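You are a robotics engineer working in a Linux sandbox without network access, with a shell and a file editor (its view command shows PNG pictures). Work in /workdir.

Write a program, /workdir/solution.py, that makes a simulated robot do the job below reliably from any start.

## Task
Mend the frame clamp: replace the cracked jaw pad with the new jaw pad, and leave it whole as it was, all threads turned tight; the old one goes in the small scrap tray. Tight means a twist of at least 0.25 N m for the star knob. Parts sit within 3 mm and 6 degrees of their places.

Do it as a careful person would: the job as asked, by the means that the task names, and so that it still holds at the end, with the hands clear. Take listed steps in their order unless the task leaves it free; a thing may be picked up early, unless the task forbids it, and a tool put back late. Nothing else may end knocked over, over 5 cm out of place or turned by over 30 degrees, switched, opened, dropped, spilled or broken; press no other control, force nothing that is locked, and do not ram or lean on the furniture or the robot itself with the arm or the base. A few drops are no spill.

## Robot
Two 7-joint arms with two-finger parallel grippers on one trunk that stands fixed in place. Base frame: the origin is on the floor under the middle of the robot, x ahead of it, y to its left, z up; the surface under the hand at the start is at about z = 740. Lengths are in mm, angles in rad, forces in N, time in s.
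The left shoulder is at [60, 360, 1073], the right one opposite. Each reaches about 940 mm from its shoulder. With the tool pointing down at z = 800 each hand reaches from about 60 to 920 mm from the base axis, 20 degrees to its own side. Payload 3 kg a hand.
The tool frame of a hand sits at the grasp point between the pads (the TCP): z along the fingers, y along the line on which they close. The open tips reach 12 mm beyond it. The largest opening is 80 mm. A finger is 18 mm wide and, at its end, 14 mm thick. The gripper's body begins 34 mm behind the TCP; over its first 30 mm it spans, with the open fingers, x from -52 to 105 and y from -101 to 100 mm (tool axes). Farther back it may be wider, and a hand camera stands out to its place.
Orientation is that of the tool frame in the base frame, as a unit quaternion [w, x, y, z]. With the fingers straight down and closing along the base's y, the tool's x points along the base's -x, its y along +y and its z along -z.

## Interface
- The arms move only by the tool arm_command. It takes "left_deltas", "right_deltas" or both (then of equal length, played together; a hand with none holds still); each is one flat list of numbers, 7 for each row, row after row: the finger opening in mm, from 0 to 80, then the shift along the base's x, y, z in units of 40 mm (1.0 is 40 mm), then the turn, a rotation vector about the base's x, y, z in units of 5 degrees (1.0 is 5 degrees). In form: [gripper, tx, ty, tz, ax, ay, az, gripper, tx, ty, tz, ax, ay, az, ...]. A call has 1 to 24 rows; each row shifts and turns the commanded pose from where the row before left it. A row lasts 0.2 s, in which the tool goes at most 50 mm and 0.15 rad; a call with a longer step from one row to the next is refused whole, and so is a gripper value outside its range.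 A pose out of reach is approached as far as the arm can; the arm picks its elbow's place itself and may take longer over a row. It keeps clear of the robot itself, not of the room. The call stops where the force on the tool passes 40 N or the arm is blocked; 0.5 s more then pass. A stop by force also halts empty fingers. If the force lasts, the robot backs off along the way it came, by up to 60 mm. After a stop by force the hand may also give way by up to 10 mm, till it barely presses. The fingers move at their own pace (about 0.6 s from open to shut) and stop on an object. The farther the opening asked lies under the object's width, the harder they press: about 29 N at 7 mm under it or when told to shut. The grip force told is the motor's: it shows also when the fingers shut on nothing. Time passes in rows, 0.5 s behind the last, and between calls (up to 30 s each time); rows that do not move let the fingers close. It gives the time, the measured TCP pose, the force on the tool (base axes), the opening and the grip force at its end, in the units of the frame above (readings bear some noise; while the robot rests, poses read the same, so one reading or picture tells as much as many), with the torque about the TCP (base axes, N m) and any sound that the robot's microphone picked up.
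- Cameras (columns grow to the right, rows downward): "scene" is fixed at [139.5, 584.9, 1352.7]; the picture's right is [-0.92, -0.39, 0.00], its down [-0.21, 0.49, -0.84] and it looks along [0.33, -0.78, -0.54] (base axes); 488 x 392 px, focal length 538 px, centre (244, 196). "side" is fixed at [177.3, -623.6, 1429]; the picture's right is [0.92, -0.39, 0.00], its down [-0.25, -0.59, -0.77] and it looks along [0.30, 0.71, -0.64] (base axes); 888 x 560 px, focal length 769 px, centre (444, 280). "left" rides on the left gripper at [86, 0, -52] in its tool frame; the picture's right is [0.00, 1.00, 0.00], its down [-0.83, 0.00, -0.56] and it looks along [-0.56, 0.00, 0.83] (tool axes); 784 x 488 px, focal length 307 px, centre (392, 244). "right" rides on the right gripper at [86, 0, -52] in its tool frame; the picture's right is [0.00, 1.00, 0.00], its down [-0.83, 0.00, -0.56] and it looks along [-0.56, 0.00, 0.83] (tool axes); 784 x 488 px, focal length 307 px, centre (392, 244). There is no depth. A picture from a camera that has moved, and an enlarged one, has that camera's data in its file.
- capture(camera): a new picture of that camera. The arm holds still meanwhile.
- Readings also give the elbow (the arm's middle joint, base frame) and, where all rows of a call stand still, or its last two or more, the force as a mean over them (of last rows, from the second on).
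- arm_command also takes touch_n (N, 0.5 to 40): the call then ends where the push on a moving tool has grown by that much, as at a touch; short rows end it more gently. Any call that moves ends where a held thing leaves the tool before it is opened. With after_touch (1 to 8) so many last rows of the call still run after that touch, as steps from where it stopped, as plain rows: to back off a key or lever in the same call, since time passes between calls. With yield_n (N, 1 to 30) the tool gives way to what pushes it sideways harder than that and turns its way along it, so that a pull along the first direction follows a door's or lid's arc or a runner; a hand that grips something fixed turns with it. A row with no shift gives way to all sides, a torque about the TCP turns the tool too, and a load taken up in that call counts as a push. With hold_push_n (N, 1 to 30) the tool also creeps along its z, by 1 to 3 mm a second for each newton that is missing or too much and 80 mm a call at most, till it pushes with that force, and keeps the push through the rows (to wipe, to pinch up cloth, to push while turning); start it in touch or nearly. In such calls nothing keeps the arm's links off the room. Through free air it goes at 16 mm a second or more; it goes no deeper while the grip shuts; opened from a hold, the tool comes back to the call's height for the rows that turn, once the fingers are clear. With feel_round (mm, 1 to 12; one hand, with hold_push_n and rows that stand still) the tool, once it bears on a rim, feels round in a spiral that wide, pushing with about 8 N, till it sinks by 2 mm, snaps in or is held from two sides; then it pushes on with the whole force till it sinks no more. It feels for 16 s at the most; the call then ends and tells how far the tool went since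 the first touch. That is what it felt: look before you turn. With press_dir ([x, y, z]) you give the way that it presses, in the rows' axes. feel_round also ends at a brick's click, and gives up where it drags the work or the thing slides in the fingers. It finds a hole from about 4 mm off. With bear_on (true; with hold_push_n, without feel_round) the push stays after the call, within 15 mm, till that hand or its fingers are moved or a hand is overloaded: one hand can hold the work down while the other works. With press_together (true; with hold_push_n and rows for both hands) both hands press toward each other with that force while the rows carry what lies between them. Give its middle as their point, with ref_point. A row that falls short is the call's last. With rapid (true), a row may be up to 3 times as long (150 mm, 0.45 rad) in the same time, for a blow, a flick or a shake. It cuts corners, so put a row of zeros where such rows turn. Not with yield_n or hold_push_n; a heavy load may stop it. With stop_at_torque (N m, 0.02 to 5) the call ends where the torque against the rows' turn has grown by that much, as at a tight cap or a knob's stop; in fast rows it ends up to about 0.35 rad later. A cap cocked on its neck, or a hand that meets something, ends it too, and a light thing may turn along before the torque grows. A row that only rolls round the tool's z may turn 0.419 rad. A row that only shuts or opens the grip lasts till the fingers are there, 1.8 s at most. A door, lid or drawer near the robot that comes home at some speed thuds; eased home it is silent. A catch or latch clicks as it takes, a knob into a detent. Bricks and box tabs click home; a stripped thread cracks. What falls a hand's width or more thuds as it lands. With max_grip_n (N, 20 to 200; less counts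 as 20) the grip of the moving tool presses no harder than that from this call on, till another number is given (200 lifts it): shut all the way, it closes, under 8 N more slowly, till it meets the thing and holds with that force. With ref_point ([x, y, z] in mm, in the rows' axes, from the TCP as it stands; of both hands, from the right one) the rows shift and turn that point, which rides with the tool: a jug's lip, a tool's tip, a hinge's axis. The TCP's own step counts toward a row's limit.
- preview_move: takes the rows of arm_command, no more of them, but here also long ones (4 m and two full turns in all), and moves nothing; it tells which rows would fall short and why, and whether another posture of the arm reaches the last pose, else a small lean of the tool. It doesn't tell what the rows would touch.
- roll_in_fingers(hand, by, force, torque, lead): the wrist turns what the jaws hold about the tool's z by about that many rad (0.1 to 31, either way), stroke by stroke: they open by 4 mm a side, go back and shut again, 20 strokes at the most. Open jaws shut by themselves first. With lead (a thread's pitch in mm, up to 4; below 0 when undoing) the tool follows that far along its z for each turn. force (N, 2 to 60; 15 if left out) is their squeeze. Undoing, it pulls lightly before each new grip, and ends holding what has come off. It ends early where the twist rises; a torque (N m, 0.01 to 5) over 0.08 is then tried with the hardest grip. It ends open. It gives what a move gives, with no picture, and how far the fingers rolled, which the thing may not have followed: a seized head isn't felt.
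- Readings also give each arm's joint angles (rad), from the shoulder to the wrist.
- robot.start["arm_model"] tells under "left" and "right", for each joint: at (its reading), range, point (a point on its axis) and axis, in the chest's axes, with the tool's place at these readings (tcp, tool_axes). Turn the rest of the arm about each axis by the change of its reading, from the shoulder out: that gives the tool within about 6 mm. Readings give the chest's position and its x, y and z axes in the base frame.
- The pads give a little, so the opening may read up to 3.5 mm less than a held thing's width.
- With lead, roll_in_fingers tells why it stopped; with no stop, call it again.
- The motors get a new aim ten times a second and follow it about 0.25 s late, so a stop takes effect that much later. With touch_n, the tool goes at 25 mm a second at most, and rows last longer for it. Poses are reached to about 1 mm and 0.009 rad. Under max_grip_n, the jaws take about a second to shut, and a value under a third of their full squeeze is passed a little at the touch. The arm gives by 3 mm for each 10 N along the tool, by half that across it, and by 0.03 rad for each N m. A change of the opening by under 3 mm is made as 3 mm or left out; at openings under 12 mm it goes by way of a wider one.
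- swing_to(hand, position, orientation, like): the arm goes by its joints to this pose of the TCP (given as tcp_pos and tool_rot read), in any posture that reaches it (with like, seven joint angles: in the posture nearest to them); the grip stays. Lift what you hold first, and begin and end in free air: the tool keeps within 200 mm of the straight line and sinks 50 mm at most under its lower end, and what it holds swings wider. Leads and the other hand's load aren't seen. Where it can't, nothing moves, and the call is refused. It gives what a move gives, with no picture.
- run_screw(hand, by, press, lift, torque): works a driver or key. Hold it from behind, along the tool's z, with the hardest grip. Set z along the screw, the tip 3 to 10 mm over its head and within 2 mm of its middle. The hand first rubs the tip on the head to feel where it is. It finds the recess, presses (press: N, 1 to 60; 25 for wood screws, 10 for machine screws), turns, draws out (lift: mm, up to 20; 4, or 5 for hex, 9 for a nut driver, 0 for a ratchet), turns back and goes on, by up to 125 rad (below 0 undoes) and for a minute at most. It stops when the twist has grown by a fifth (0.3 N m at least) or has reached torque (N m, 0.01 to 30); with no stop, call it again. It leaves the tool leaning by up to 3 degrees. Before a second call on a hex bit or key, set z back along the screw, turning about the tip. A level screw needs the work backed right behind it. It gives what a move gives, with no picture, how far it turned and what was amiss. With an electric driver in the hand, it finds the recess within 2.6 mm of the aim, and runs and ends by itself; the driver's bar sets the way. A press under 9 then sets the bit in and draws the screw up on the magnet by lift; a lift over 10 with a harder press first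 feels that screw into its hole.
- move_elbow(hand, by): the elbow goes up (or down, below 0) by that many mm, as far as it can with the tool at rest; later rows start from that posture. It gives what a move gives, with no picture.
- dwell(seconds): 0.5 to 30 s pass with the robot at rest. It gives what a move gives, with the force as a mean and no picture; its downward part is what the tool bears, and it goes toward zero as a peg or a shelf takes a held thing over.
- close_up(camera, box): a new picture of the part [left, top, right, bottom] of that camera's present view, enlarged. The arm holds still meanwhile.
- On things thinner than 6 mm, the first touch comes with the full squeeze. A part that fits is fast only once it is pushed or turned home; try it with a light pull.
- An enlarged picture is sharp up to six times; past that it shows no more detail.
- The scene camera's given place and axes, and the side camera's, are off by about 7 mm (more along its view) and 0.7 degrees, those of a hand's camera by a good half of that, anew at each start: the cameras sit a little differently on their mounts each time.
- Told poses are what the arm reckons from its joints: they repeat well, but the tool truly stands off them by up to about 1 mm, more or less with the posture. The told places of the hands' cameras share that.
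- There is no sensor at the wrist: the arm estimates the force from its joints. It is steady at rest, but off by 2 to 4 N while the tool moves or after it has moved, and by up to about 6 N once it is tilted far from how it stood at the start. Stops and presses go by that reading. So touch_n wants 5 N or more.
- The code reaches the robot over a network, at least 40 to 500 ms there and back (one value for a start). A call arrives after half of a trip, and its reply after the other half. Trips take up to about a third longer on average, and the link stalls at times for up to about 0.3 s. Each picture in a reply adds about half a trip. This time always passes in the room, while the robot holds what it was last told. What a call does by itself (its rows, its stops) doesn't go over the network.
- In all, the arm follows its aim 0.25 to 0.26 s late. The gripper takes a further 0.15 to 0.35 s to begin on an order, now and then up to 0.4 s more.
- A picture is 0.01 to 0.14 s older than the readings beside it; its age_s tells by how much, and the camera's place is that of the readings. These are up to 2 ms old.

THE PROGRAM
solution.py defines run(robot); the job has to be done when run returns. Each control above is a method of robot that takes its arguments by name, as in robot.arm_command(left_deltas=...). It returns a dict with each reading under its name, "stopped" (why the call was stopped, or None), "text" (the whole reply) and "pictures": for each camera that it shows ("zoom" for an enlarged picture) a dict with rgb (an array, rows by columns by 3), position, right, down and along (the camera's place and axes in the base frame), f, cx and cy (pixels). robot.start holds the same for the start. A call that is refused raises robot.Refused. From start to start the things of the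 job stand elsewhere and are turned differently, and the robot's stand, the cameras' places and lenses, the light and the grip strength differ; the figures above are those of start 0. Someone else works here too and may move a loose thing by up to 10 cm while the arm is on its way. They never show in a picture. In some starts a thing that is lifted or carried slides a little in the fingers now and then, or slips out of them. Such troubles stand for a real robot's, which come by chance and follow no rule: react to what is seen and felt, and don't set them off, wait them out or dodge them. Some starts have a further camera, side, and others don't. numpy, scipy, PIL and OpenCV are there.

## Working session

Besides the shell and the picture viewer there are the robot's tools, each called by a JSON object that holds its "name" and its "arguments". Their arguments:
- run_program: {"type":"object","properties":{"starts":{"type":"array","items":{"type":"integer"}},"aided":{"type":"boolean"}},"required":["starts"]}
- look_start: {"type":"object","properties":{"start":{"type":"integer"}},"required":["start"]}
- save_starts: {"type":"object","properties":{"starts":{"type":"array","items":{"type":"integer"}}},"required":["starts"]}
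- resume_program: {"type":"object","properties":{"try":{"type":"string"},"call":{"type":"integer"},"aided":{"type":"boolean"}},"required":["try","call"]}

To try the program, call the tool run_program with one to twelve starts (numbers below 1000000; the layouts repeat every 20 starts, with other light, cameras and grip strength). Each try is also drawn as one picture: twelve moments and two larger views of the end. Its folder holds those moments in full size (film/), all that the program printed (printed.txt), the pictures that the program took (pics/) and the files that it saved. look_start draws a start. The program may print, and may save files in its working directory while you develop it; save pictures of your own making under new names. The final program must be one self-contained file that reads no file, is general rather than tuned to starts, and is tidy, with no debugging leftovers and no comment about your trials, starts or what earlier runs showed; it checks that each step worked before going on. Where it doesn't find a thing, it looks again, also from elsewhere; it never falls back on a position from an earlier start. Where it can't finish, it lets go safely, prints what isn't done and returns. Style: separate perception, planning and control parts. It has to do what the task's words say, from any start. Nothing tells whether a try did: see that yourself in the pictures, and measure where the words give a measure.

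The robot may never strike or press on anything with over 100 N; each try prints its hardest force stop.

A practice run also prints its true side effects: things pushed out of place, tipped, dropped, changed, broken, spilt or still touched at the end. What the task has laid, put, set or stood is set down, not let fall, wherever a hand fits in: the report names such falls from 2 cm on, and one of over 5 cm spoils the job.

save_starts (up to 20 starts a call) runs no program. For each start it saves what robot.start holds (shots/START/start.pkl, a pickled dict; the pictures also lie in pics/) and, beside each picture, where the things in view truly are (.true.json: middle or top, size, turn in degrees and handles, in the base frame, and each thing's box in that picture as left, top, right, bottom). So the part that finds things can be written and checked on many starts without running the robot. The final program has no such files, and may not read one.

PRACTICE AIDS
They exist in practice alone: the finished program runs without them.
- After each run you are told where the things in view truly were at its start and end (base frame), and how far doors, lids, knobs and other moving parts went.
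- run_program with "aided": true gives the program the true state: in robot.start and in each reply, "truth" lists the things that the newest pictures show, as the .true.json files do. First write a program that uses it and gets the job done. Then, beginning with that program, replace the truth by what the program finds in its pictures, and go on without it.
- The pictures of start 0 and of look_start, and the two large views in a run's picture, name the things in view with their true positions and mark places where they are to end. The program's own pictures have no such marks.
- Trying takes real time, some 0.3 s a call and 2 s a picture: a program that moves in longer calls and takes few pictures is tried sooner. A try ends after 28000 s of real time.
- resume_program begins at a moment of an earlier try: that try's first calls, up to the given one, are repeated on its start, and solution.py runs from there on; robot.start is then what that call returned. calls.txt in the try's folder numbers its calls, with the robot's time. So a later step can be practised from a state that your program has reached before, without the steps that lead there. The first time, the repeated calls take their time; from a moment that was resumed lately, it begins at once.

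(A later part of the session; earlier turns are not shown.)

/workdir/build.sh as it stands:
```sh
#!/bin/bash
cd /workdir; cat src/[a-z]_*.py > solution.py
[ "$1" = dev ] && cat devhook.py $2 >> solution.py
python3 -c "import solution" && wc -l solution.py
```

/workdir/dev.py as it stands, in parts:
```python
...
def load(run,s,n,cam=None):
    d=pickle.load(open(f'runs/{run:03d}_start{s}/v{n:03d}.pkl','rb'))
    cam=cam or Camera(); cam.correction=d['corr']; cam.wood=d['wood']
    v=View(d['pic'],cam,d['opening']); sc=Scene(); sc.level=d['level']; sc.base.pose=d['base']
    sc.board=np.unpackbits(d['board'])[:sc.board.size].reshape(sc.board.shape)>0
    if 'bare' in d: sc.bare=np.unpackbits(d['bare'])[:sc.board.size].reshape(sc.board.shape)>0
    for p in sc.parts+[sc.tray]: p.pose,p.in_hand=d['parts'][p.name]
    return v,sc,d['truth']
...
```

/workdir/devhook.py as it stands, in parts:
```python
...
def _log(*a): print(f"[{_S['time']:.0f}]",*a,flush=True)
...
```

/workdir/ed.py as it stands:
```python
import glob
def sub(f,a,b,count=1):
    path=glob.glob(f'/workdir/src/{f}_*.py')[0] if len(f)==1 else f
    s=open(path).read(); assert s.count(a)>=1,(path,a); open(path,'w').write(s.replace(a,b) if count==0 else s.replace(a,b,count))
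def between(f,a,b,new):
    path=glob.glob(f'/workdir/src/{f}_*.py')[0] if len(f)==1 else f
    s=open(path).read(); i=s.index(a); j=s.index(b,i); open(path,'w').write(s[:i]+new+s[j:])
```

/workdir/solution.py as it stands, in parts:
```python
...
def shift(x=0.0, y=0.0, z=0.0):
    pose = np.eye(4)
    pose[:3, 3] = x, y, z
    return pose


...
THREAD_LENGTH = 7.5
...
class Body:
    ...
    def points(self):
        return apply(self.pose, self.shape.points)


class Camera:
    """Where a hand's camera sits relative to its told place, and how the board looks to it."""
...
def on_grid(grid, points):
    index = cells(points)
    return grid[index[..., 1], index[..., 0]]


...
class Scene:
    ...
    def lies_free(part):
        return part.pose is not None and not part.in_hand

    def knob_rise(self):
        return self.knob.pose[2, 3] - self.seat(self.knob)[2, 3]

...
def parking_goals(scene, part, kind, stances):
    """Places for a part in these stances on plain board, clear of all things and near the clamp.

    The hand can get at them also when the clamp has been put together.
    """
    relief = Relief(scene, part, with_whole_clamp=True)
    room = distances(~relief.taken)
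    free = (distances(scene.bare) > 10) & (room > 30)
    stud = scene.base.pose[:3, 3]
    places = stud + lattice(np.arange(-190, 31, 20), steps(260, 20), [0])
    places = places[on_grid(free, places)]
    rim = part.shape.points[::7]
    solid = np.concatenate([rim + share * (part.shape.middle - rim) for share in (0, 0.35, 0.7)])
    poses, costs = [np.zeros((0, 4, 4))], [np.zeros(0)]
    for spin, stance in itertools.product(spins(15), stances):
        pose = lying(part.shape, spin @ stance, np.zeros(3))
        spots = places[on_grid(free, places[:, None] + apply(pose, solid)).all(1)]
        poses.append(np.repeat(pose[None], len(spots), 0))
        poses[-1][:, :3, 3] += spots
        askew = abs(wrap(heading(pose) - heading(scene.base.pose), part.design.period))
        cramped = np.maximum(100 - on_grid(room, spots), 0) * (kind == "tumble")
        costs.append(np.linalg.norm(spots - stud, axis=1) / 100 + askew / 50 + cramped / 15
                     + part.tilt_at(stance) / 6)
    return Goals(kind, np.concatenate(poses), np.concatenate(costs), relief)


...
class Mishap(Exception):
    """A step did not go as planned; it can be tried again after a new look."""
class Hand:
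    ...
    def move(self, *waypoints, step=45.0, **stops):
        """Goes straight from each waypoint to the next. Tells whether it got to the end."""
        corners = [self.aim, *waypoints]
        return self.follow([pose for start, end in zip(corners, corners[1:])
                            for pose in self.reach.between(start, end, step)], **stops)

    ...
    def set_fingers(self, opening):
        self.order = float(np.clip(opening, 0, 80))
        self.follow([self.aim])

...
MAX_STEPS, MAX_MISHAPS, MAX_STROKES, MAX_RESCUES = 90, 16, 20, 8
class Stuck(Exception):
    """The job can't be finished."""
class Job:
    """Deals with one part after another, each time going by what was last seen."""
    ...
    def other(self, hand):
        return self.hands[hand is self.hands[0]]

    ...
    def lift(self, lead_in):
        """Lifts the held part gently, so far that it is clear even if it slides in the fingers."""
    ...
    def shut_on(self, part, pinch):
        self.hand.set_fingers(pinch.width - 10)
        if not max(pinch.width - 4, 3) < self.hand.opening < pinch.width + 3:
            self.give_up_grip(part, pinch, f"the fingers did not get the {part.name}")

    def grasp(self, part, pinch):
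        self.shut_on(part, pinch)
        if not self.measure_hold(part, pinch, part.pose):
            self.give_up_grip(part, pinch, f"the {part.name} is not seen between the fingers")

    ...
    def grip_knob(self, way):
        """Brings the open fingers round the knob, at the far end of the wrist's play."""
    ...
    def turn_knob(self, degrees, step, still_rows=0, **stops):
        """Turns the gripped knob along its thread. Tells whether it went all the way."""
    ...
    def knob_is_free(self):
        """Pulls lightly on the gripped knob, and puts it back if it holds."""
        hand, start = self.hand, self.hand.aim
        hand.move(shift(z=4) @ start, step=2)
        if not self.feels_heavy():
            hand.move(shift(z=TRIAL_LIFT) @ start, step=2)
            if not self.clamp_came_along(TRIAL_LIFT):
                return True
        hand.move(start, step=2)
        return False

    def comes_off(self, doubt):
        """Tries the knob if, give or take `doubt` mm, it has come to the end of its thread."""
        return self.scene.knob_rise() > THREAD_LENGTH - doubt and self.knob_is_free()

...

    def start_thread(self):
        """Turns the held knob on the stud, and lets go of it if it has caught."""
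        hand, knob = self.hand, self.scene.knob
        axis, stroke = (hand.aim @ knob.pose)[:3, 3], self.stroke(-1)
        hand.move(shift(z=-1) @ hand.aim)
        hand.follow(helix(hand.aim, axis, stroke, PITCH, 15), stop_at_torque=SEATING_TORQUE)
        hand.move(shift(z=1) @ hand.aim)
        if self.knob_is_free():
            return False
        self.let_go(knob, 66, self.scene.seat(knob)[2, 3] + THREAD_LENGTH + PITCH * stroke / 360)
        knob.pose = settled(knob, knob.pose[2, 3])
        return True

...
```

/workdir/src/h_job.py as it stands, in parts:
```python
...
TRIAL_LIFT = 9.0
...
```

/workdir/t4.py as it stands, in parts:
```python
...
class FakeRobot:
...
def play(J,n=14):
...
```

View /workdir/v/a.png

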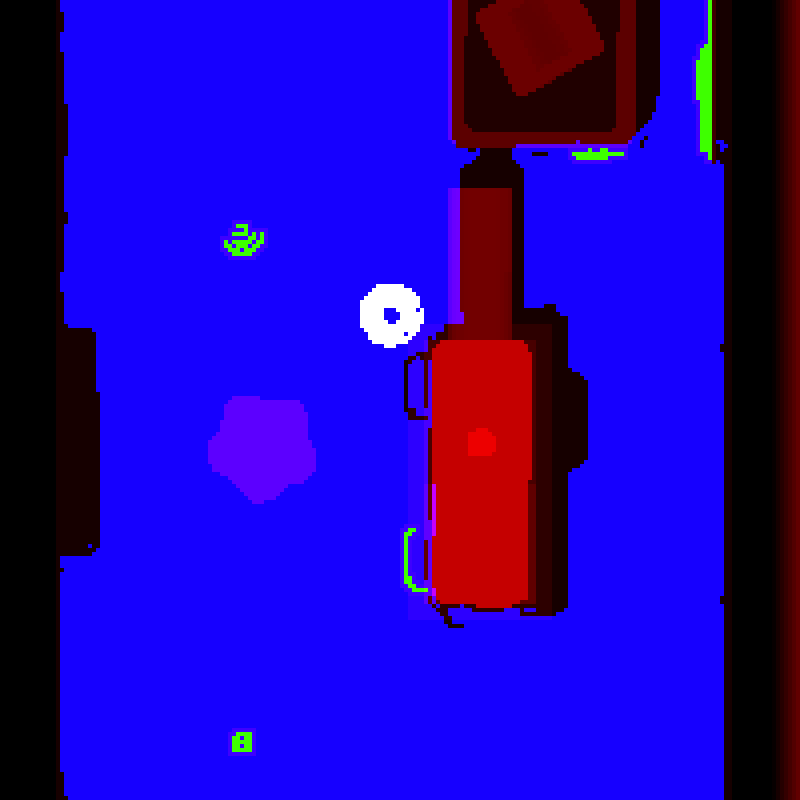

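```bash
cd /workdir && cat > /tmp/e1.py <<'EOF'
from ed import *
between('h','''    def comes_off(''','''    def start_thread(''','''    def lifts_off(self, pinch, doubt):
        """Tries to take the gripped knob away if it is within `doubt` mm of its thread's end."""
        knob, on_stud = self.scene.knob, self.scene.knob.pose
        if self.scene.knob_rise() < THREAD_LENGTH - doubt:
            return False
        self.grasp(knob, pinch)
        if self.knob_is_free():
            self.lift(knob.design.lead_in - THREAD_LENGTH)
        else:
            knob.pose, knob.in_hand, self.held = on_stud, False, None
        return knob.in_hand

    def unscrew(self):
        self.tight = self.reviewed = False
        for stroke in range(MAX_STROKES):
            grip = self.grip_knob(1)
            self.shut_on(self.scene.knob, grip.pinch)
            if stroke == 0 and self.lifts_off(grip.pinch, 3.0):
                return
            if not self.turn_knob(self.stroke(1), 22):
                raise Mishap("the star knob does not turn")
            if self.lifts_off(grip.pinch, 0.4):
                return
            self.hand.set_fingers(grip.opening)
        raise Stuck("the star knob does not come off")

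''')
sub('h','''        hand.move(shift(z=4) @ start, step=2)
''','''        hand.move(shift(z=5) @ start, step=2)
''')
sub('f','''    """Places for a part in these stances on plain board, clear of all things and near the clamp.

    The hand can get at them also when the clamp has been put together.
    """''','''    """Places for a part in these stances on plain board, clear of all things and near the clamp.

    The hand can get at them also when the clamp has been put together,
    and they are far from any part that is waiting for room.
    """''')
sub('f','''    rim = part.shape.points[::7]
''','''    waiting = [other.middle for other in scene.to_move
               if other is not part and scene.lies_free(other)]
    rim = part.shape.points[::7]
''')
sub('f','''        cramped = np.maximum(100 - on_grid(room, spots), 0) * (kind == "tumble")
''','''        cramped = np.maximum(100 - on_grid(room, spots), 0) * (kind == "tumble")
        for place in waiting:
            cramped = cramped + np.maximum(200 - np.linalg.norm(spots - place, axis=1), 0)
''')
EOF
PYTHONPATH=.:$PYTHONPATH python3 /tmp/e1.py && ./build.sh && awk 'length>100' solution.py; cat > /tmp/q.py <<'EOF'
from t4 import *
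v,sc,tr=load(45,22,76,Camera())
J=Job(FakeRobot()); J.scene=sc
print(play(J,8))
EOF
PYTHONPATH=.:$PYTHONPATH python3 /tmp/q.py; time python3 t8.py 0 96 2
```

```text
2304 solution.py
 ROOM['star knob'] knob>board DRAGl/t35[-60.  60.] washer>seat knob>seat
96 drag 15
7 jaw x0 s12 [79. 79.]  DRAGl/t0[ 0. 25.] DRAGl/t0[-22.  82.] jaw>seat washer>seat knob>seat 6s
real	6m10.670s
user	11m58.445s
sys	0m3.774s
```

```bash
cd /workdir && cat > exp2.py <<'EOF'


_kf=Job.knob_is_free; _lo=Job.lifts_off; _X=dict(n=0)
def _kf2(s):
    _X['n']+=1
    if _X['n']==1:
        s.hand.move(shift(z=TRIAL_LIFT)@s.hand.aim,step=2); _log('EVENT lie: free'); return True
    return _kf(s)
Job.knob_is_free=_kf2
Job.lifts_off=lambda s,p,d:_lo(s,p,3.0 if _X['n']==0 else d)
EOF
./build.sh dev exp2.py
```

```text
2430 solution.py
```

{"name": "run_program", "arguments": {"starts": [47,39], "aided": true}}

```text
start 47: the program ran to its end; ended at 518 s after 299 calls; force stops 0; side effects: none; picture: runs/046_start47/film.png
truly, at the start (base frame, mm): new jaw pad middle [441.0, 174.0, 764.0], turned 139.0 degrees; clamp upper jaw middle [490.0, -17.0, 810.0], turned -90.0 degrees; thrust washer middle [490.0, -31.0, 822.0], turned -90.0 degrees; star knob middle [489.0, -31.0, 839.0], turned -90.0 degrees; cracked jaw pad middle [490.0, 20.0, 784.0], turned -90.0 degrees; clamp scrap top [520.0, -235.0, 753.0], turned -90.0 degrees; small scrap tray middle [520.0, -235.0, 763.0], turned -90.0 degrees; frame clamp leaflet middle [789.0, -5.0, 873.0], turned -88.0 degrees; clamp lower jaw middle [490.0, -53.0, 792.0], turned -90.0 degrees; frame clamp kit board middle [445.0, -30.0, 751.0], turned -90.0 degrees; green crew t-shirt middle [644.0, 509.0, 797.0],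 its own corners (two of the hem, then the upper outer ends) [[552.0, 545.0, 746.0], [591.0, 515.0, 745.0], [536.0, 420.0, 754.0], [555.0, 480.0, 745.0]], the middle of its top edge [682.0, 504.0, 841.0], 11% lying open; folded green t-shirt middle [674.0, -544.0, 769.0], turned -89.0 degrees; folded green t-shirt middle [691.0, -539.0, 749.0], turned -91.0 degrees; shirt basket middle [640.0, 510.0, 762.0], turned 90.0 degrees
truly, at the end (base frame, mm): new jaw pad middle [491.0, 19.0, 784.0], turned 90.0 degrees; clamp upper jaw middle [489.0, -18.0, 810.0], turned -89.0 degrees; thrust washer middle [490.0, -33.0, 822.0], turned -88.0 degrees; star knob middle [490.0, -33.0, 839.0], turned -16.0 degrees; cracked jaw pad middle [522.0, -233.0, 768.0], turned -135.0 degrees; clamp scrap top [520.0, -235.0, 753.0], turned -90.0 degrees; green crew t-shirt middle [644.0, 509.0, 797.0], its own corners (two of the hem, then the upper outer ends) [[552.0, 545.0, 746.0], [591.0, 515.0, 745.0], [536.0, 420.0, 754.0], [555.0, 480.0, 745.0]], the middle of its top edge [682.0, 504.0, 841.0], 11% lying open; shirt basket middle [640.0, 510.0, 762.0], turned 90.0 degrees; folded green t-shirt middle [674.0, -544.0, 769.0], turned -89.0 degrees; folded green t-shirt middle [691.0, -539.0, 749.0], turned -91.0 degrees; small scrap tray middle [520.0, -235.0, 763.0], turned -90.0 degrees
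Trying again: the star knob did not come up freely.
The clamp is mended and the cracked pad is in the scrap tray.

start 39: the program ran to its end; ended at 727 s after 333 calls; force stops 0; side effects: none; picture: runs/046_start39/film.png
truly, at the start (base frame, mm): new jaw pad middle [488.0, 169.0, 764.0], turned -56.0 degrees; clamp upper jaw middle [490.0, -17.0, 810.0], turned -90.0 degrees; thrust washer middle [490.0, -31.0, 822.0], turned -90.0 degrees; star knob middle [489.0, -31.0, 839.0], turned -90.0 degrees; cracked jaw pad middle [490.0, 20.0, 784.0], turned -90.0 degrees; clamp scrap top [520.0, -235.0, 753.0], turned -90.0 degrees; small scrap tray middle [520.0, -235.0, 763.0], turned -90.0 degrees; frame clamp leaflet middle [775.0, -83.0, 873.0], turned -88.0 degrees; green crew t-shirt middle [644.0, 509.0, 797.0], its own corners (two of the hem, then the upper outer ends) [[552.0, 545.0, 746.0], [591.0, 515.0, 745.0], [536.0, 420.0, 754.0], [555.0, 480.0, 745.0]], the middle of its top edge [682.0, 504.0, 841.0], 11% lying open; clamp lower jaw middle [490.0, -53.0, 792.0], turned -90.0 degrees; folded green t-shirt middle [674.0, -544.0, 769.0], turned -89.0 degrees; folded green t-shirt middle [691.0, -539.0, 749.0], turned -91.0 degrees; shirt basket middle [640.0, 510.0, 762.0], turned 90.0 degrees; frame clamp kit board middle [445.0, -30.0, 751.0], turned -90.0 degrees
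truly, at the end (base frame, mm): new jaw pad middle [490.0, 21.0, 784.0], turned -91.0 degrees; clamp upper jaw middle [490.0, -16.0, 810.0], turned -91.0 degrees; thrust washer middle [490.0, -31.0, 822.0], turned -15.0 degrees; star knob middle [489.0, -32.0, 839.0], turned -16.0 degrees; cracked jaw pad middle [522.0, -234.0, 768.0], turned -136.0 degrees; clamp scrap top [520.0, -235.0, 753.0], turned -90.0 degrees; green crew t-shirt middle [644.0, 509.0, 797.0], its own corners (two of the hem, then the upper outer ends) [[552.0, 545.0, 746.0], [591.0, 515.0, 745.0], [536.0, 420.0, 754.0], [555.0, 480.0, 745.0]], the middle of its top edge [682.0, 504.0, 841.0], 11% lying open; shirt basket middle [640.0, 510.0, 762.0], turned 90.0 degrees; folded green t-shirt middle [674.0, -544.0, 769.0], turned -89.0 degrees; folded green t-shirt middle [691.0, -539.0, 749.0], turned -91.0 degrees; small scrap tray middle [520.0, -235.0, 763.0], turned -90.0 degrees
Trying again: the star knob did not come up freely.
Trying again: the star knob did not come up freely.
Trying again: the star knob did not come up freely.
The clamp is mended and the cracked pad is in the scrap tray.
```

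```bash
cd /workdir && for s in 47 39; do echo == $s; grep -n "lie\|heavy\|clamp rise\|free \|Trying\|examine\|== unscrew\|stop=" runs/046_start$s/log.txt | grep -v "torque\|touch_n': 7" | cut -c1-200 | head -48; done
```

```text
== 47
6:[37] == unscrew (after call 23)
20:[109] EVENT lie: free
25:[111]   heavy True F -7.7 rise -1.00
26:[111] EVENT v19 clamp rise 32.0 of 30.5
35:Trying again: the star knob did not come up freely.
38:[133] EVENT v21-24 examine star knob at [498.12 -36.85 763.33] True [491.06 -34.66 847.38] yaw 35.5 lean 3.4 | true-est [-1.06 -2.34 -0.38] yaw -18.0 tilt 3 cpu 26.2
39:[133] == unscrew (after call 78)
44:[169]   heavy True F -7.2 rise -1.00
45:[170]   free False z 852.1 F [-3.   2.5 -2. ]
47:[176]   heavy True F -10.7 rise -1.00
48:[177]   free False z 853.5 F [-1.3  4.8 -1.7]
51:[190]   heavy True F -5.7 rise -1.00
52:[192]   free False z 853.1 F [-6.1 -1.4  4.1]
55:[204]   heavy False F 1.5 rise -1.00
56:[206]   v32 clamp rise 0.0 of 9.0
57:[206]   free True z 861.3 F [0.6 0.  1. ]
58:[208]   heavy False F 0.7 rise -1.00
73:[233]   heavy False F -0.2 rise -76.00
88:[255]   heavy False F 1.1 rise -76.00
103:[278]   heavy False F -0.3 rise -76.01
184:[392]   heavy True F -7.2 rise -1.00
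185:[393]   free False z 849.9 F [-2.4  1.5  2.4]
== 39
6:[43] == unscrew (after call 23)
20:[126] EVENT lie: free
25:[128]   heavy True F -8.3 rise -1.00
26:[128] EVENT v19 clamp rise 32.0 of 30.5
36:Trying again: the star knob did not come up freely.
39:[153] EVENT v21-24 examine star knob at [515.69 -30.89 763.08] True [503.64 -31.67 846.84] yaw -37.8 lean 8.8 | true-est [-0.64 -0.33  0.16] yaw -20.0 tilt 9 cpu 27.1
51:[195]   heavy True F -9.5 rise -1.00
52:[195] EVENT v27 clamp rise 8.0 of 38.0
58:Trying again: the star knob did not come up freely.
61:[222] EVENT v29-32 examine star knob at [516.58 -29.95 763.08] True [504.13 -29.69 846.9 ] yaw 34.9 lean 8.6 | true-est [-1.13 -2.31  0.1 ] yaw -20.0 tilt 9 cpu 27.0
73:[265]   heavy True F -9.7 rise -1.00
74:[265] EVENT v35 clamp rise 5.0 of 38.0
80:Trying again: the star knob did not come up freely.
83:[291] EVENT v37-40 examine star knob at [498.   -30.43 763.08] True [488.52 -29.4  844.03] yaw 106.2 lean 0.0 | true-est [ 0.48 -3.6  -0.03] yaw -20.0 tilt 0 cpu 26.6
84:[291] == unscrew (after call 120)
89:[331]   heavy True F -6.9 rise -1.00
90:[332]   free False z 848.8 F [-0.9  1.5  0.4]
94:[362]   heavy False F -1.5 rise -1.00
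95:[363]   v46 clamp rise 0.0 of 9.0
96:[363]   free True z 861.0 F [-0.1  0.4 -1.6]
97:[366]   heavy False F -0.8 rise -1.00
112:[395]   heavy False F -0.6 rise -76.00
127:[422]   heavy False F -1.7 rise -76.00
142:[448]   heavy False F -1.1 rise -75.99
223:[586]   heavy True F -8.6 rise -1.00
224:[587]   free False z 850.3 F [-1.   0.6  1.6]
```

```bash
cd /workdir && ./build.sh && awk 'length>100' solution.py; python3 -m pyflakes solution.py 2>/dev/null; grep -n "development\|_log\|pickle\|open(" solution.py; sed -n 1,40p solution.py; md5sum solution.py
```

```text
2304 solution.py
"""Mend the frame clamp: swap the cracked jaw pad for the new one.

Parts of this file: geometry, models, perception, planning, control, the job.
Lengths are in mm and angles in degrees; a pose is a 4 x 4 matrix.
"""
import contextlib
import itertools
from collections import namedtuple
from functools import cached_property, partial

import cv2
import numpy as np
from scipy.spatial import ConvexHull
from scipy.spatial.distance import cdist
from scipy.spatial.transform import Rotation


# ============================================================== geometry

UP = np.array([0.0, 0.0, 1.0])


def shift(x=0.0, y=0.0, z=0.0):
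    pose = np.eye(4)
    pose[:3, 3] = x, y, z
    return pose


def turn(axis, degrees):
    pose = np.eye(4)
    pose[:3, :3] = Rotation.from_euler(axis, degrees, degrees=True).as_matrix()
    return pose


def rotation(vector):
    """The turn given by a rotation vector (rad)."""
    pose = np.eye(4)
    pose[:3, :3] = Rotation.from_rotvec(vector).as_matrix()
    return pose

d6cf14e982b1d3ebb25b2a860dffcbf9  solution.py
```

{"name": "run_program", "arguments": {"starts": [52,53,54,55,56,57,58,59,60,61,62,63]}}

```text
start 52: the program ran to its end; ended at 444 s after 271 calls; force stops 0; side effects: none; picture: runs/047_start52/film.png
truly, at the start (base frame, mm): new jaw pad middle [455.0, 128.0, 764.0], turned 102.0 degrees; clamp upper jaw middle [540.0, -67.0, 810.0], turned -90.0 degrees; thrust washer middle [540.0, -81.0, 822.0], turned -90.0 degrees; star knob middle [539.0, -81.0, 839.0], turned -90.0 degrees; cracked jaw pad middle [540.0, -30.0, 784.0], turned -90.0 degrees; clamp scrap top [570.0, -285.0, 753.0], turned -90.0 degrees; small scrap tray middle [570.0, -285.0, 763.0], turned -90.0 degrees; clamp lower jaw middle [540.0, -103.0, 792.0], turned -90.0 degrees; frame clamp kit board middle [495.0, -80.0, 751.0], turned -90.0 degrees; frame clamp leaflet middle [808.0, -176.0, 873.0], turned -93.0 degrees; folded green t-shirt middle [724.0, -594.0, 769.0], turned -89.0 degrees; folded green t-shirt middle [741.0, -589.0, 749.0], turned -91.0 degrees
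truly, at the end (base frame, mm): new jaw pad middle [540.0, -31.0, 784.0], turned 90.0 degrees; clamp upper jaw middle [540.0, -67.0, 810.0], turned -90.0 degrees; thrust washer middle [540.0, -82.0, 822.0], turned -90.0 degrees; star knob middle [539.0, -83.0, 839.0], turned -19.0 degrees; cracked jaw pad middle [571.0, -284.0, 768.0], turned -45.0 degrees; clamp scrap top [570.0, -285.0, 753.0], turned -90.0 degrees; green crew t-shirt middle [694.0, 459.0, 797.0], its own corners (two of the hem, then the upper outer ends) [[602.0, 495.0, 746.0], [641.0, 465.0, 745.0], [586.0, 370.0, 754.0], [605.0, 430.0, 745.0]], the middle of its top edge [732.0, 454.0, 841.0], 11% lying open; small scrap tray middle [570.0, -285.0, 763.0], turned -90.0 degrees; shirt basket middle [690.0, 460.0, 762.0], turned 90.0 degrees
The clamp is mended and the cracked pad is in the scrap tray.

start 53: the program ran to its end; ended at 441 s after 282 calls; force stops 0; side effects: none; picture: runs/047_start53/film.png
truly, at the start (base frame, mm): new jaw pad middle [536.0, 235.0, 764.0], turned -165.0 degrees; clamp upper jaw middle [640.0, 133.0, 810.0], turned -90.0 degrees; thrust washer middle [640.0, 119.0, 822.0], turned -90.0 degrees; star knob middle [638.0, 119.0, 839.0], turned -90.0 degrees; cracked jaw pad middle [640.0, 170.0, 784.0], turned -90.0 degrees; clamp scrap top [670.0, -85.0, 753.0], turned -90.0 degrees; small scrap tray middle [670.0, -85.0, 763.0], turned -90.0 degrees; frame clamp kit board middle [595.0, 120.0, 751.0], turned -90.0 degrees; clamp lower jaw middle [640.0, 97.0, 792.0], turned -90.0 degrees; frame clamp leaflet middle [938.0, 30.0, 873.0], turned -74.0 degrees
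truly, at the end (base frame, mm): new jaw pad middle [641.0, 170.0, 784.0], turned 89.0 degrees; clamp upper jaw middle [641.0, 133.0, 810.0], turned -91.0 degrees; thrust washer middle [640.0, 118.0, 822.0], turned -91.0 degrees; star knob middle [640.0, 117.0, 839.0], turned 5.0 degrees; cracked jaw pad middle [672.0, -85.0, 768.0], turned -45.0 degrees; clamp scrap top [670.0, -85.0, 753.0], turned -90.0 degrees
The clamp is mended and the cracked pad is in the scrap tray.

start 54: the program ran to its end; ended at 487 s after 286 calls; force stops 0; side effects: none; picture: runs/047_start54/film.png
truly, at the start (base frame, mm): new jaw pad middle [640.0, 149.0, 764.0], turned -147.0 degrees; clamp upper jaw middle [640.0, -67.0, 810.0], turned -90.0 degrees; thrust washer middle [640.0, -81.0, 822.0], turned -90.0 degrees; star knob middle [639.0, -81.0, 839.0], turned -90.0 degrees; cracked jaw pad middle [640.0, -30.0, 784.0], turned -90.0 degrees; clamp scrap top [670.0, -285.0, 753.0], turned -90.0 degrees; small scrap tray middle [670.0, -285.0, 763.0], turned -90.0 degrees; frame clamp kit board middle [595.0, -80.0, 751.0], turned -90.0 degrees; clamp lower jaw middle [640.0, -103.0, 792.0], turned -90.0 degrees; green crew t-shirt middle [794.0, 459.0, 797.0], its own corners (two of the hem, then the upper outer ends) [[703.0, 495.0, 746.0], [742.0, 465.0, 745.0], [687.0, 370.0, 754.0], [705.0, 430.0, 745.0]], the middle of its top edge [832.0, 454.0, 841.0], 11% lying open; shirt basket middle [790.0, 460.0, 762.0], turned 90.0 degrees
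truly, at the end (base frame, mm): new jaw pad middle [641.0, -30.0, 784.0], turned -90.0 degrees; clamp upper jaw middle [640.0, -67.0, 810.0], turned -90.0 degrees; thrust washer middle [641.0, -82.0, 822.0], turned -15.0 degrees; star knob middle [640.0, -83.0, 839.0], turned -6.0 degrees; cracked jaw pad middle [671.0, -284.0, 768.0], turned -135.0 degrees; clamp scrap top [670.0, -285.0, 753.0], turned -90.0 degrees
The clamp is mended and the cracked pad is in the scrap tray.

start 55: the program ran to its end; ended at 436 s after 265 calls; force stops 0; side effects: none; picture: runs/047_start55/film.png
truly, at the start (base frame, mm): new jaw pad middle [566.0, 265.0, 764.0], turned -99.0 degrees; clamp upper jaw middle [640.0, 133.0, 810.0], turned -90.0 degrees; thrust washer middle [640.0, 119.0, 822.0], turned -90.0 degrees; star knob middle [638.0, 119.0, 839.0], turned -90.0 degrees; cracked jaw pad middle [640.0, 170.0, 784.0], turned -90.0 degrees; clamp scrap top [670.0, -85.0, 753.0], turned -90.0 degrees; frame clamp kit board middle [595.0, 120.0, 751.0], turned -90.0 degrees; small scrap tray middle [670.0, -85.0, 763.0], turned -90.0 degrees; clamp lower jaw middle [640.0, 97.0, 792.0], turned -90.0 degrees
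truly, at the end (base frame, mm): new jaw pad middle [641.0, 171.0, 784.0], turned -90.0 degrees; clamp upper jaw middle [640.0, 133.0, 810.0], turned -91.0 degrees; thrust washer middle [640.0, 118.0, 822.0], turned -107.0 degrees; star knob middle [640.0, 117.0, 839.0], turned 7.0 degrees; cracked jaw pad middle [670.0, -85.0, 768.0], turned -44.0 degrees; clamp scrap top [670.0, -85.0, 753.0], turned -90.0 degrees
The clamp is mended and the cracked pad is in the scrap tray.

start 56: the program ran to its end; ended at 475 s after 266 calls; force stops 0; side effects: none; picture: runs/047_start56/film.png
truly, at the start (base frame, mm): new jaw pad middle [517.0, 179.0, 764.0], turned -17.0 degrees; clamp upper jaw middle [590.0, 33.0, 810.0], turned -90.0 degrees; thrust washer middle [590.0, 19.0, 822.0], turned -90.0 degrees; star knob middle [589.0, 19.0, 839.0], turned -90.0 degrees; cracked jaw pad middle [590.0, 70.0, 784.0], turned -90.0 degrees; clamp scrap top [620.0, -185.0, 753.0], turned -90.0 degrees; small scrap tray middle [620.0, -185.0, 763.0], turned -90.0 degrees; clamp lower jaw middle [590.0, -3.0, 792.0], turned -90.0 degrees; frame clamp kit board middle [545.0, 20.0, 751.0], turned -90.0 degrees; frame clamp leaflet middle [847.0, 16.0, 873.0], turned -87.0 degrees; folded green t-shirt middle [774.0, -494.0, 769.0], turned -89.0 degrees; folded green t-shirt middle [791.0, -489.0, 749.0], turned -91.0 degrees
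truly, at the end (base frame, mm): new jaw pad middle [591.0, 70.0, 784.0], turned -90.0 degrees; clamp upper jaw middle [590.0, 33.0, 810.0], turned -90.0 degrees; thrust washer middle [590.0, 18.0, 822.0], turned -90.0 degrees; star knob middle [590.0, 17.0, 839.0], turned -3.0 degrees; cracked jaw pad middle [620.0, -186.0, 768.0], turned -44.0 degrees; clamp scrap top [620.0, -185.0, 753.0], turned -90.0 degrees
The clamp is mended and the cracked pad is in the scrap tray.

start 57: the program ran to its end; ended at 417 s after 272 calls; force stops 0; side effects: none; picture: runs/047_start57/film.png
truly, at the start (base frame, mm): new jaw pad middle [511.0, -1.0, 764.0], turned 3.0 degrees; clamp upper jaw middle [590.0, -67.0, 810.0], turned -90.0 degrees; thrust washer middle [590.0, -81.0, 822.0], turned -90.0 degrees; star knob middle [589.0, -81.0, 839.0], turned -90.0 degrees; cracked jaw pad middle [590.0, -30.0, 784.0], turned -90.0 degrees; clamp scrap top [620.0, -285.0, 753.0], turned -90.0 degrees; small scrap tray middle [620.0, -285.0, 763.0], turned -90.0 degrees; clamp lower jaw middle [590.0, -103.0, 792.0], turned -90.0 degrees; frame clamp kit board middle [545.0, -80.0, 751.0], turned -90.0 degrees; folded green t-shirt middle [774.0, -594.0, 769.0], turned -89.0 degrees; folded green t-shirt middle [791.0, -589.0, 749.0], turned -91.0 degrees; frame clamp leaflet middle [882.0, -77.0, 873.0], turned -102.0 degrees
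truly, at the end (base frame, mm): new jaw pad middle [590.0, -29.0, 784.0], turned -90.0 degrees; clamp upper jaw middle [589.0, -67.0, 810.0], turned -90.0 degrees; thrust washer middle [589.0, -81.0, 822.0], turned -90.0 degrees; star knob middle [589.0, -82.0, 839.0], turned -18.0 degrees; cracked jaw pad middle [618.0, -283.0, 768.0], turned -29.0 degrees; clamp scrap top [620.0, -285.0, 753.0], turned -90.0 degrees
The clamp is mended and the cracked pad is in the scrap tray.

start 58: the program ran to its end; ended at 550 s after 292 calls; force stops 0; side effects: none; picture: runs/047_start58/film.png
truly, at the start (base frame, mm): new jaw pad middle [522.0, 157.0, 764.0], turned -134.0 degrees; clamp upper jaw middle [540.0, 33.0, 810.0], turned -90.0 degrees; thrust washer middle [540.0, 19.0, 822.0], turned -90.0 degrees; star knob middle [539.0, 19.0, 839.0], turned -90.0 degrees; cracked jaw pad middle [540.0, 70.0, 784.0], turned -90.0 degrees; clamp scrap top [570.0, -185.0, 753.0], turned -90.0 degrees; small scrap tray middle [570.0, -185.0, 763.0], turned -90.0 degrees; folded green t-shirt middle [724.0, -494.0, 769.0], turned -89.0 degrees; folded green t-shirt middle [741.0, -489.0, 749.0], turned -91.0 degrees; clamp lower jaw middle [540.0, -3.0, 792.0], turned -90.0 degrees; frame clamp leaflet middle [791.0, 51.0, 873.0], turned -91.0 degrees; frame clamp kit board middle [495.0, 20.0, 751.0], turned -90.0 degrees
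truly, at the end (base frame, mm): new jaw pad middle [540.0, 71.0, 784.0], turned -91.0 degrees; clamp upper jaw middle [540.0, 34.0, 810.0], turned -90.0 degrees; thrust washer middle [540.0, 19.0, 822.0], turned -96.0 degrees; star knob middle [540.0, 18.0, 839.0], turned -6.0 degrees; cracked jaw pad middle [572.0, -184.0, 768.0], turned -135.0 degrees; clamp scrap top [570.0, -185.0, 753.0], turned -90.0 degrees; green crew t-shirt middle [694.0, 559.0, 797.0], its own corners (two of the hem, then the upper outer ends) [[603.0, 595.0, 746.0], [642.0, 565.0, 745.0], [587.0, 470.0, 754.0], [605.0, 530.0, 745.0]], the middle of its top edge [732.0, 554.0, 841.0], 11% lying open
Trying again: the left hand was stopped on its way.
The clamp is mended and the cracked pad is in the scrap tray.

start 59: the program ran to its end; ended at 628 s after 384 calls; force stops 1, the hardest at 40 N; side effects: none; picture: runs/047_start59/film.png
truly, at the start (base frame, mm): new jaw pad middle [488.0, 169.0, 764.0], turned -56.0 degrees; clamp upper jaw middle [490.0, -17.0, 810.0], turned -90.0 degrees; thrust washer middle [490.0, -31.0, 822.0], turned -90.0 degrees; star knob middle [489.0, -31.0, 839.0], turned -90.0 degrees; cracked jaw pad middle [490.0, 20.0, 784.0], turned -90.0 degrees; clamp scrap top [520.0, -235.0, 753.0], turned -90.0 degrees; green crew t-shirt middle [644.0, 509.0, 797.0], its own corners (two of the hem, then the upper outer ends) [[552.0, 545.0, 746.0], [591.0, 515.0, 745.0], [536.0, 420.0, 754.0], [555.0, 480.0, 745.0]], the middle of its top edge [682.0, 504.0, 841.0], 11% lying open; small scrap tray middle [520.0, -235.0, 763.0], turned -90.0 degrees; shirt basket middle [640.0, 510.0, 762.0], turned 90.0 degrees; frame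 clamp leaflet middle [775.0, -83.0, 873.0], turned -88.0 degrees; folded green t-shirt middle [674.0, -544.0, 769.0], turned -89.0 degrees; folded green t-shirt middle [691.0, -539.0, 749.0], turned -91.0 degrees; clamp lower jaw middle [490.0, -53.0, 792.0], turned -90.0 degrees
truly, at the end (base frame, mm): new jaw pad middle [491.0, 21.0, 784.0], turned -90.0 degrees; clamp upper jaw middle [489.0, -17.0, 810.0], turned -90.0 degrees; thrust washer middle [489.0, -31.0, 822.0], turned -82.0 degrees; star knob middle [490.0, -32.0, 839.0], turned -9.0 degrees; cracked jaw pad middle [521.0, -234.0, 768.0], turned -135.0 degrees; clamp scrap top [520.0, -235.0, 753.0], turned -90.0 degrees; green crew t-shirt middle [644.0, 509.0, 797.0], its own corners (two of the hem, then the upper outer ends) [[552.0, 545.0, 746.0], [591.0, 515.0, 745.0], [536.0, 420.0, 754.0], [555.0, 480.0, 745.0]], the middle of its top edge [682.0, 504.0, 841.0], 11% lying open; shirt basket middle [640.0, 510.0, 762.0], turned 90.0 degrees; folded green t-shirt middle [674.0, -544.0, 769.0], turned -89.0 degrees; folded green t-shirt middle [691.0, -539.0, 749.0], turned -91.0 degrees; small scrap tray middle [520.0, -235.0, 763.0], turned -90.0 degrees
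Trying again: the left hand was stopped on its way.
Trying again: the left hand was stopped on its way.
Trying again: the fingers did not get the thrust washer.
The clamp is mended and the cracked pad is in the scrap tray.

start 60: the program ran to its end; ended at 452 s after 282 calls; force stops 0; side effects: none; picture: runs/047_start60/film.png
truly, at the start (base frame, mm): new jaw pad middle [386.0, 81.0, 764.0], turned -54.0 degrees; clamp upper jaw middle [490.0, -17.0, 810.0], turned -90.0 degrees; thrust washer middle [490.0, -31.0, 822.0], turned -90.0 degrees; star knob middle [489.0, -31.0, 839.0], turned -90.0 degrees; cracked jaw pad middle [490.0, 20.0, 784.0], turned -90.0 degrees; clamp scrap top [520.0, -235.0, 753.0], turned -90.0 degrees; small scrap tray middle [520.0, -235.0, 763.0], turned -90.0 degrees; frame clamp leaflet middle [777.0, -75.0, 873.0], turned -92.0 degrees; clamp lower jaw middle [490.0, -53.0, 792.0], turned -90.0 degrees; frame clamp kit board middle [445.0, -30.0, 751.0], turned -90.0 degrees; green crew t-shirt middle [644.0, 509.0, 797.0], its own corners (two of the hem, then the upper outer ends) [[553.0, 545.0, 746.0], [592.0, 515.0, 745.0], [537.0, 420.0, 754.0], [555.0, 480.0, 745.0]], the middle of its top edge [682.0, 504.0, 841.0], 11% lying open
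truly, at the end (base frame, mm): new jaw pad middle [491.0, 21.0, 784.0], turned -90.0 degrees; clamp upper jaw middle [490.0, -17.0, 810.0], turned -91.0 degrees; thrust washer middle [490.0, -31.0, 822.0], turned -104.0 degrees; star knob middle [489.0, -32.0, 839.0], turned -17.0 degrees; cracked jaw pad middle [521.0, -235.0, 768.0], turned -135.0 degrees; clamp scrap top [520.0, -235.0, 753.0], turned -90.0 degrees; green crew t-shirt middle [644.0, 509.0, 797.0], its own corners (two of the hem, then the upper outer ends) [[553.0, 545.0, 746.0], [592.0, 515.0, 745.0], [537.0, 420.0, 754.0], [555.0, 480.0, 745.0]], the middle of its top edge [682.0, 504.0, 841.0], 11% lying open; shirt basket middle [640.0, 510.0, 762.0], turned 90.0 degrees; folded green t-shirt middle [674.0, -544.0, 769.0], turned -89.0 degrees; folded green t-shirt middle [691.0, -539.0, 749.0], turned -91.0 degrees; small scrap tray middle [520.0, -235.0, 763.0], turned -90.0 degrees
The clamp is mended and the cracked pad is in the scrap tray.

start 61: the program ran to its end; ended at 476 s after 285 calls; force stops 0; side effects: none; picture: runs/047_start61/film.png
truly, at the start (base frame, mm): new jaw pad middle [392.0, 4.0, 764.0], turned 26.0 degrees; clamp upper jaw middle [490.0, -17.0, 810.0], turned -90.0 degrees; thrust washer middle [490.0, -31.0, 822.0], turned -90.0 degrees; star knob middle [489.0, -31.0, 839.0], turned -90.0 degrees; cracked jaw pad middle [490.0, 20.0, 784.0], turned -90.0 degrees; clamp scrap top [520.0, -235.0, 753.0], turned -90.0 degrees; small scrap tray middle [520.0, -235.0, 763.0], turned -90.0 degrees; frame clamp leaflet middle [743.0, 68.0, 873.0], turned -95.0 degrees; clamp lower jaw middle [490.0, -53.0, 792.0], turned -90.0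 degrees; frame clamp kit board middle [445.0, -30.0, 751.0], turned -90.0 degrees; green crew t-shirt middle [644.0, 509.0, 797.0], its own corners (two of the hem, then the upper outer ends) [[553.0, 545.0, 746.0], [592.0, 515.0, 745.0], [537.0, 420.0, 754.0], [555.0, 480.0, 745.0]], the middle of its top edge [682.0, 504.0, 841.0], 11% lying open; folded green t-shirt middle [674.0, -544.0, 769.0], turned -89.0 degrees
truly, at the end (base frame, mm): new jaw pad middle [491.0, 21.0, 784.0], turned 89.0 degrees; clamp upper jaw middle [490.0, -16.0, 810.0], turned -90.0 degrees; thrust washer middle [491.0, -31.0, 822.0], turned -16.0 degrees; star knob middle [490.0, -32.0, 839.0], turned -13.0 degrees; cracked jaw pad middle [522.0, -234.0, 768.0], turned -135.0 degrees; clamp scrap top [520.0, -235.0, 753.0], turned -90.0 degrees; green crew t-shirt middle [644.0, 509.0, 797.0], its own corners (two of the hem, then the upper outer ends) [[553.0, 545.0, 746.0], [592.0, 515.0, 745.0], [537.0, 420.0, 754.0], [555.0, 480.0, 745.0]], the middle of its top edge [682.0, 504.0, 841.0], 11% lying open; shirt basket middle [640.0, 510.0, 762.0], turned 90.0 degrees; folded green t-shirt middle [674.0, -544.0, 769.0], turned -89.0 degrees; folded green t-shirt middle [691.0, -539.0, 749.0], turned -91.0 degrees; small scrap tray middle [520.0, -235.0, 763.0], turned -90.0 degrees
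Trying again: the upper jaw slipped out.
The clamp is mended and the cracked pad is in the scrap tray.

start 62: the program ran to its end; ended at 450 s after 269 calls; force stops 0; side effects: none; picture: runs/047_start62/film.png
truly, at the start (base frame, mm): new jaw pad middle [497.0, 148.0, 764.0], turned 159.0 degrees; clamp upper jaw middle [590.0, -67.0, 810.0], turned -90.0 degrees; thrust washer middle [590.0, -81.0, 822.0], turned -90.0 degrees; star knob middle [589.0, -81.0, 839.0], turned -90.0 degrees; cracked jaw pad middle [590.0, -30.0, 784.0], turned -90.0 degrees; clamp scrap top [620.0, -285.0, 753.0], turned -90.0 degrees; small scrap tray middle [620.0, -285.0, 763.0], turned -90.0 degrees; clamp lower jaw middle [590.0, -103.0, 792.0], turned -90.0 degrees; frame clamp kit board middle [545.0, -80.0, 751.0], turned -90.0 degrees; green crew t-shirt middle [744.0, 459.0, 797.0], its own corners (two of the hem, then the upper outer ends) [[653.0, 495.0, 746.0], [692.0, 465.0, 745.0], [637.0, 370.0, 754.0], [655.0, 430.0, 745.0]], the middle of its top edge [782.0, 454.0, 841.0], 11% lying open; folded green t-shirt middle [774.0, -594.0, 769.0], turned -89.0 degrees
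truly, at the end (base frame, mm): new jaw pad middle [591.0, -30.0, 784.0], turned 90.0 degrees; clamp upper jaw middle [589.0, -68.0, 810.0], turned -90.0 degrees; thrust washer middle [590.0, -82.0, 822.0], turned -17.0 degrees; star knob middle [589.0, -83.0, 839.0], turned -13.0 degrees; cracked jaw pad middle [620.0, -284.0, 768.0], turned -44.0 degrees; clamp scrap top [620.0, -285.0, 753.0], turned -90.0 degrees
The clamp is mended and the cracked pad is in the scrap tray.

start 63: the program ran to its end; ended at 423 s after 267 calls; force stops 0; side effects: none; picture: runs/047_start63/film.png
truly, at the start (base frame, mm): new jaw pad middle [374.0, 173.0, 764.0], turned -135.0 degrees; clamp upper jaw middle [490.0, -17.0, 810.0], turned -90.0 degrees; thrust washer middle [490.0, -31.0, 822.0], turned -90.0 degrees; star knob middle [489.0, -31.0, 839.0], turned -90.0 degrees; cracked jaw pad middle [490.0, 20.0, 784.0], turned -90.0 degrees; clamp scrap top [520.0, -235.0, 753.0], turned -90.0 degrees; small scrap tray middle [520.0, -235.0, 763.0], turned -90.0 degrees; frame clamp leaflet middle [741.0, 18.0, 873.0], turned -93.0 degrees; clamp lower jaw middle [490.0, -53.0, 792.0], turned -90.0 degrees; frame clamp kit board middle [445.0, -30.0, 751.0], turned -90.0 degrees; folded green t-shirt middle [674.0, -544.0, 769.0], turned -89.0 degrees; folded green t-shirt middle [691.0, -539.0, 749.0], turned -91.0 degrees; green crew t-shirt middle [644.0, 509.0, 797.0], its own corners (two of the hem, then the upper outer ends) [[552.0, 545.0, 746.0], [591.0, 515.0, 745.0], [536.0, 420.0, 754.0], [555.0, 480.0, 745.0]], the middle of its top edge [682.0, 504.0, 841.0], 11% lying open
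truly, at the end (base frame, mm): new jaw pad middle [490.0, 21.0, 784.0], turned -90.0 degrees; clamp upper jaw middle [490.0, -16.0, 810.0], turned -91.0 degrees; thrust washer middle [490.0, -31.0, 822.0], turned -90.0 degrees; star knob middle [490.0, -32.0, 839.0], turned -14.0 degrees; cracked jaw pad middle [521.0, -234.0, 768.0], turned -135.0 degrees; clamp scrap top [520.0, -235.0, 753.0], turned -90.0 degrees; green crew t-shirt middle [644.0, 509.0, 797.0], its own corners (two of the hem, then the upper outer ends) [[552.0, 545.0, 746.0], [591.0, 515.0, 745.0], [536.0, 420.0, 754.0], [555.0, 480.0, 745.0]], the middle of its top edge [682.0, 504.0, 841.0], 11% lying open; shirt basket middle [640.0, 510.0, 762.0], turned 90.0 degrees; folded green t-shirt middle [674.0, -544.0, 769.0], turned -89.0 degrees; folded green t-shirt middle [691.0, -539.0, 749.0], turned -91.0 degrees; small scrap tray middle [520.0, -235.0, 763.0], turned -90.0 degrees
The clamp is mended and the cracked pad is in the scrap tray.
```

View /workdir/runs/047_start59/film.png

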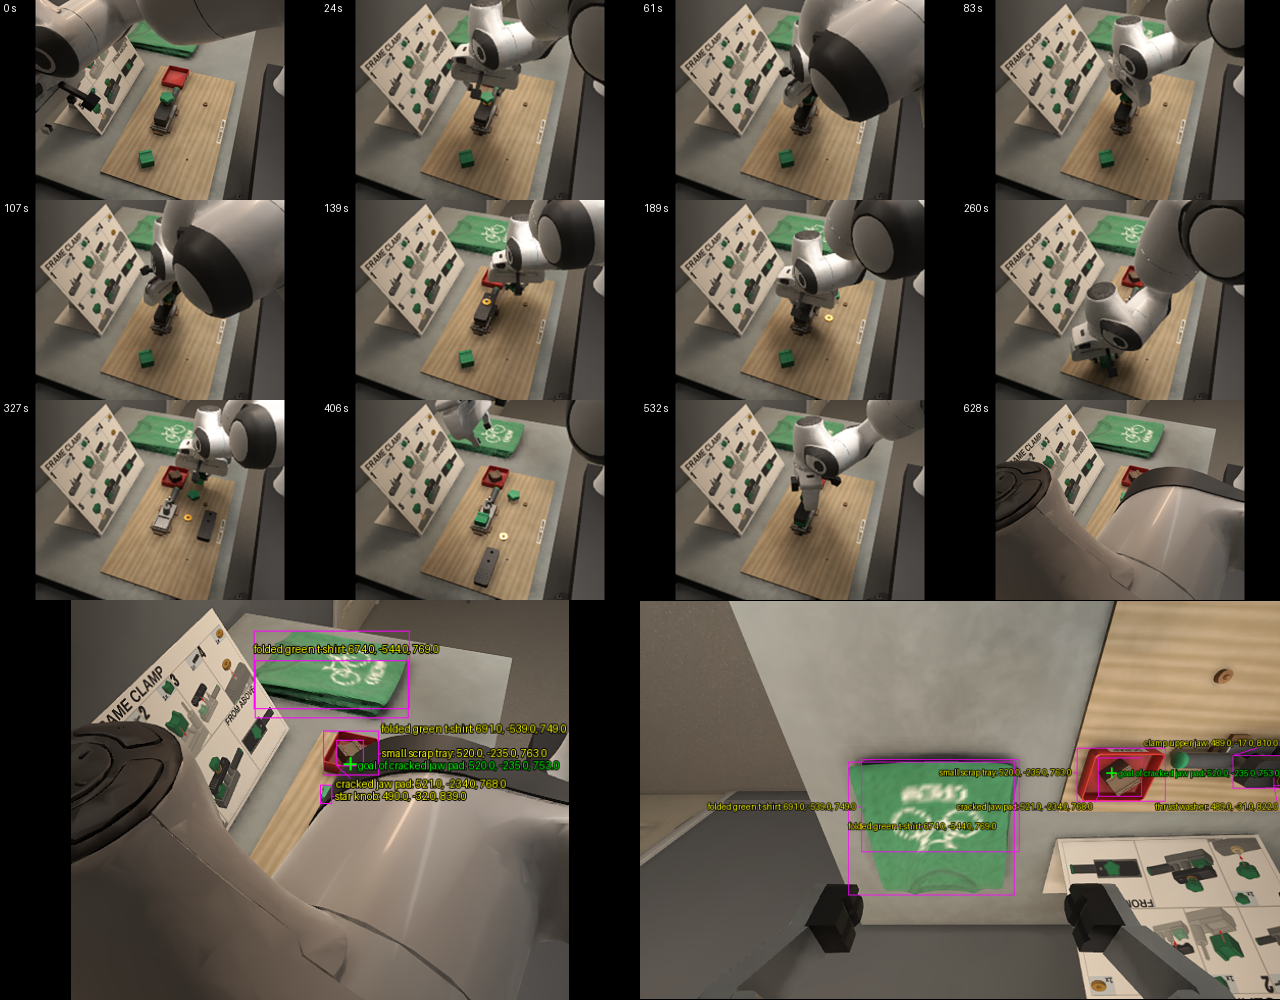

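```bash
cd /workdir && cp solution.py /tmp/final_047.py && ./build.sh dev
```

```text
2420 solution.py
```

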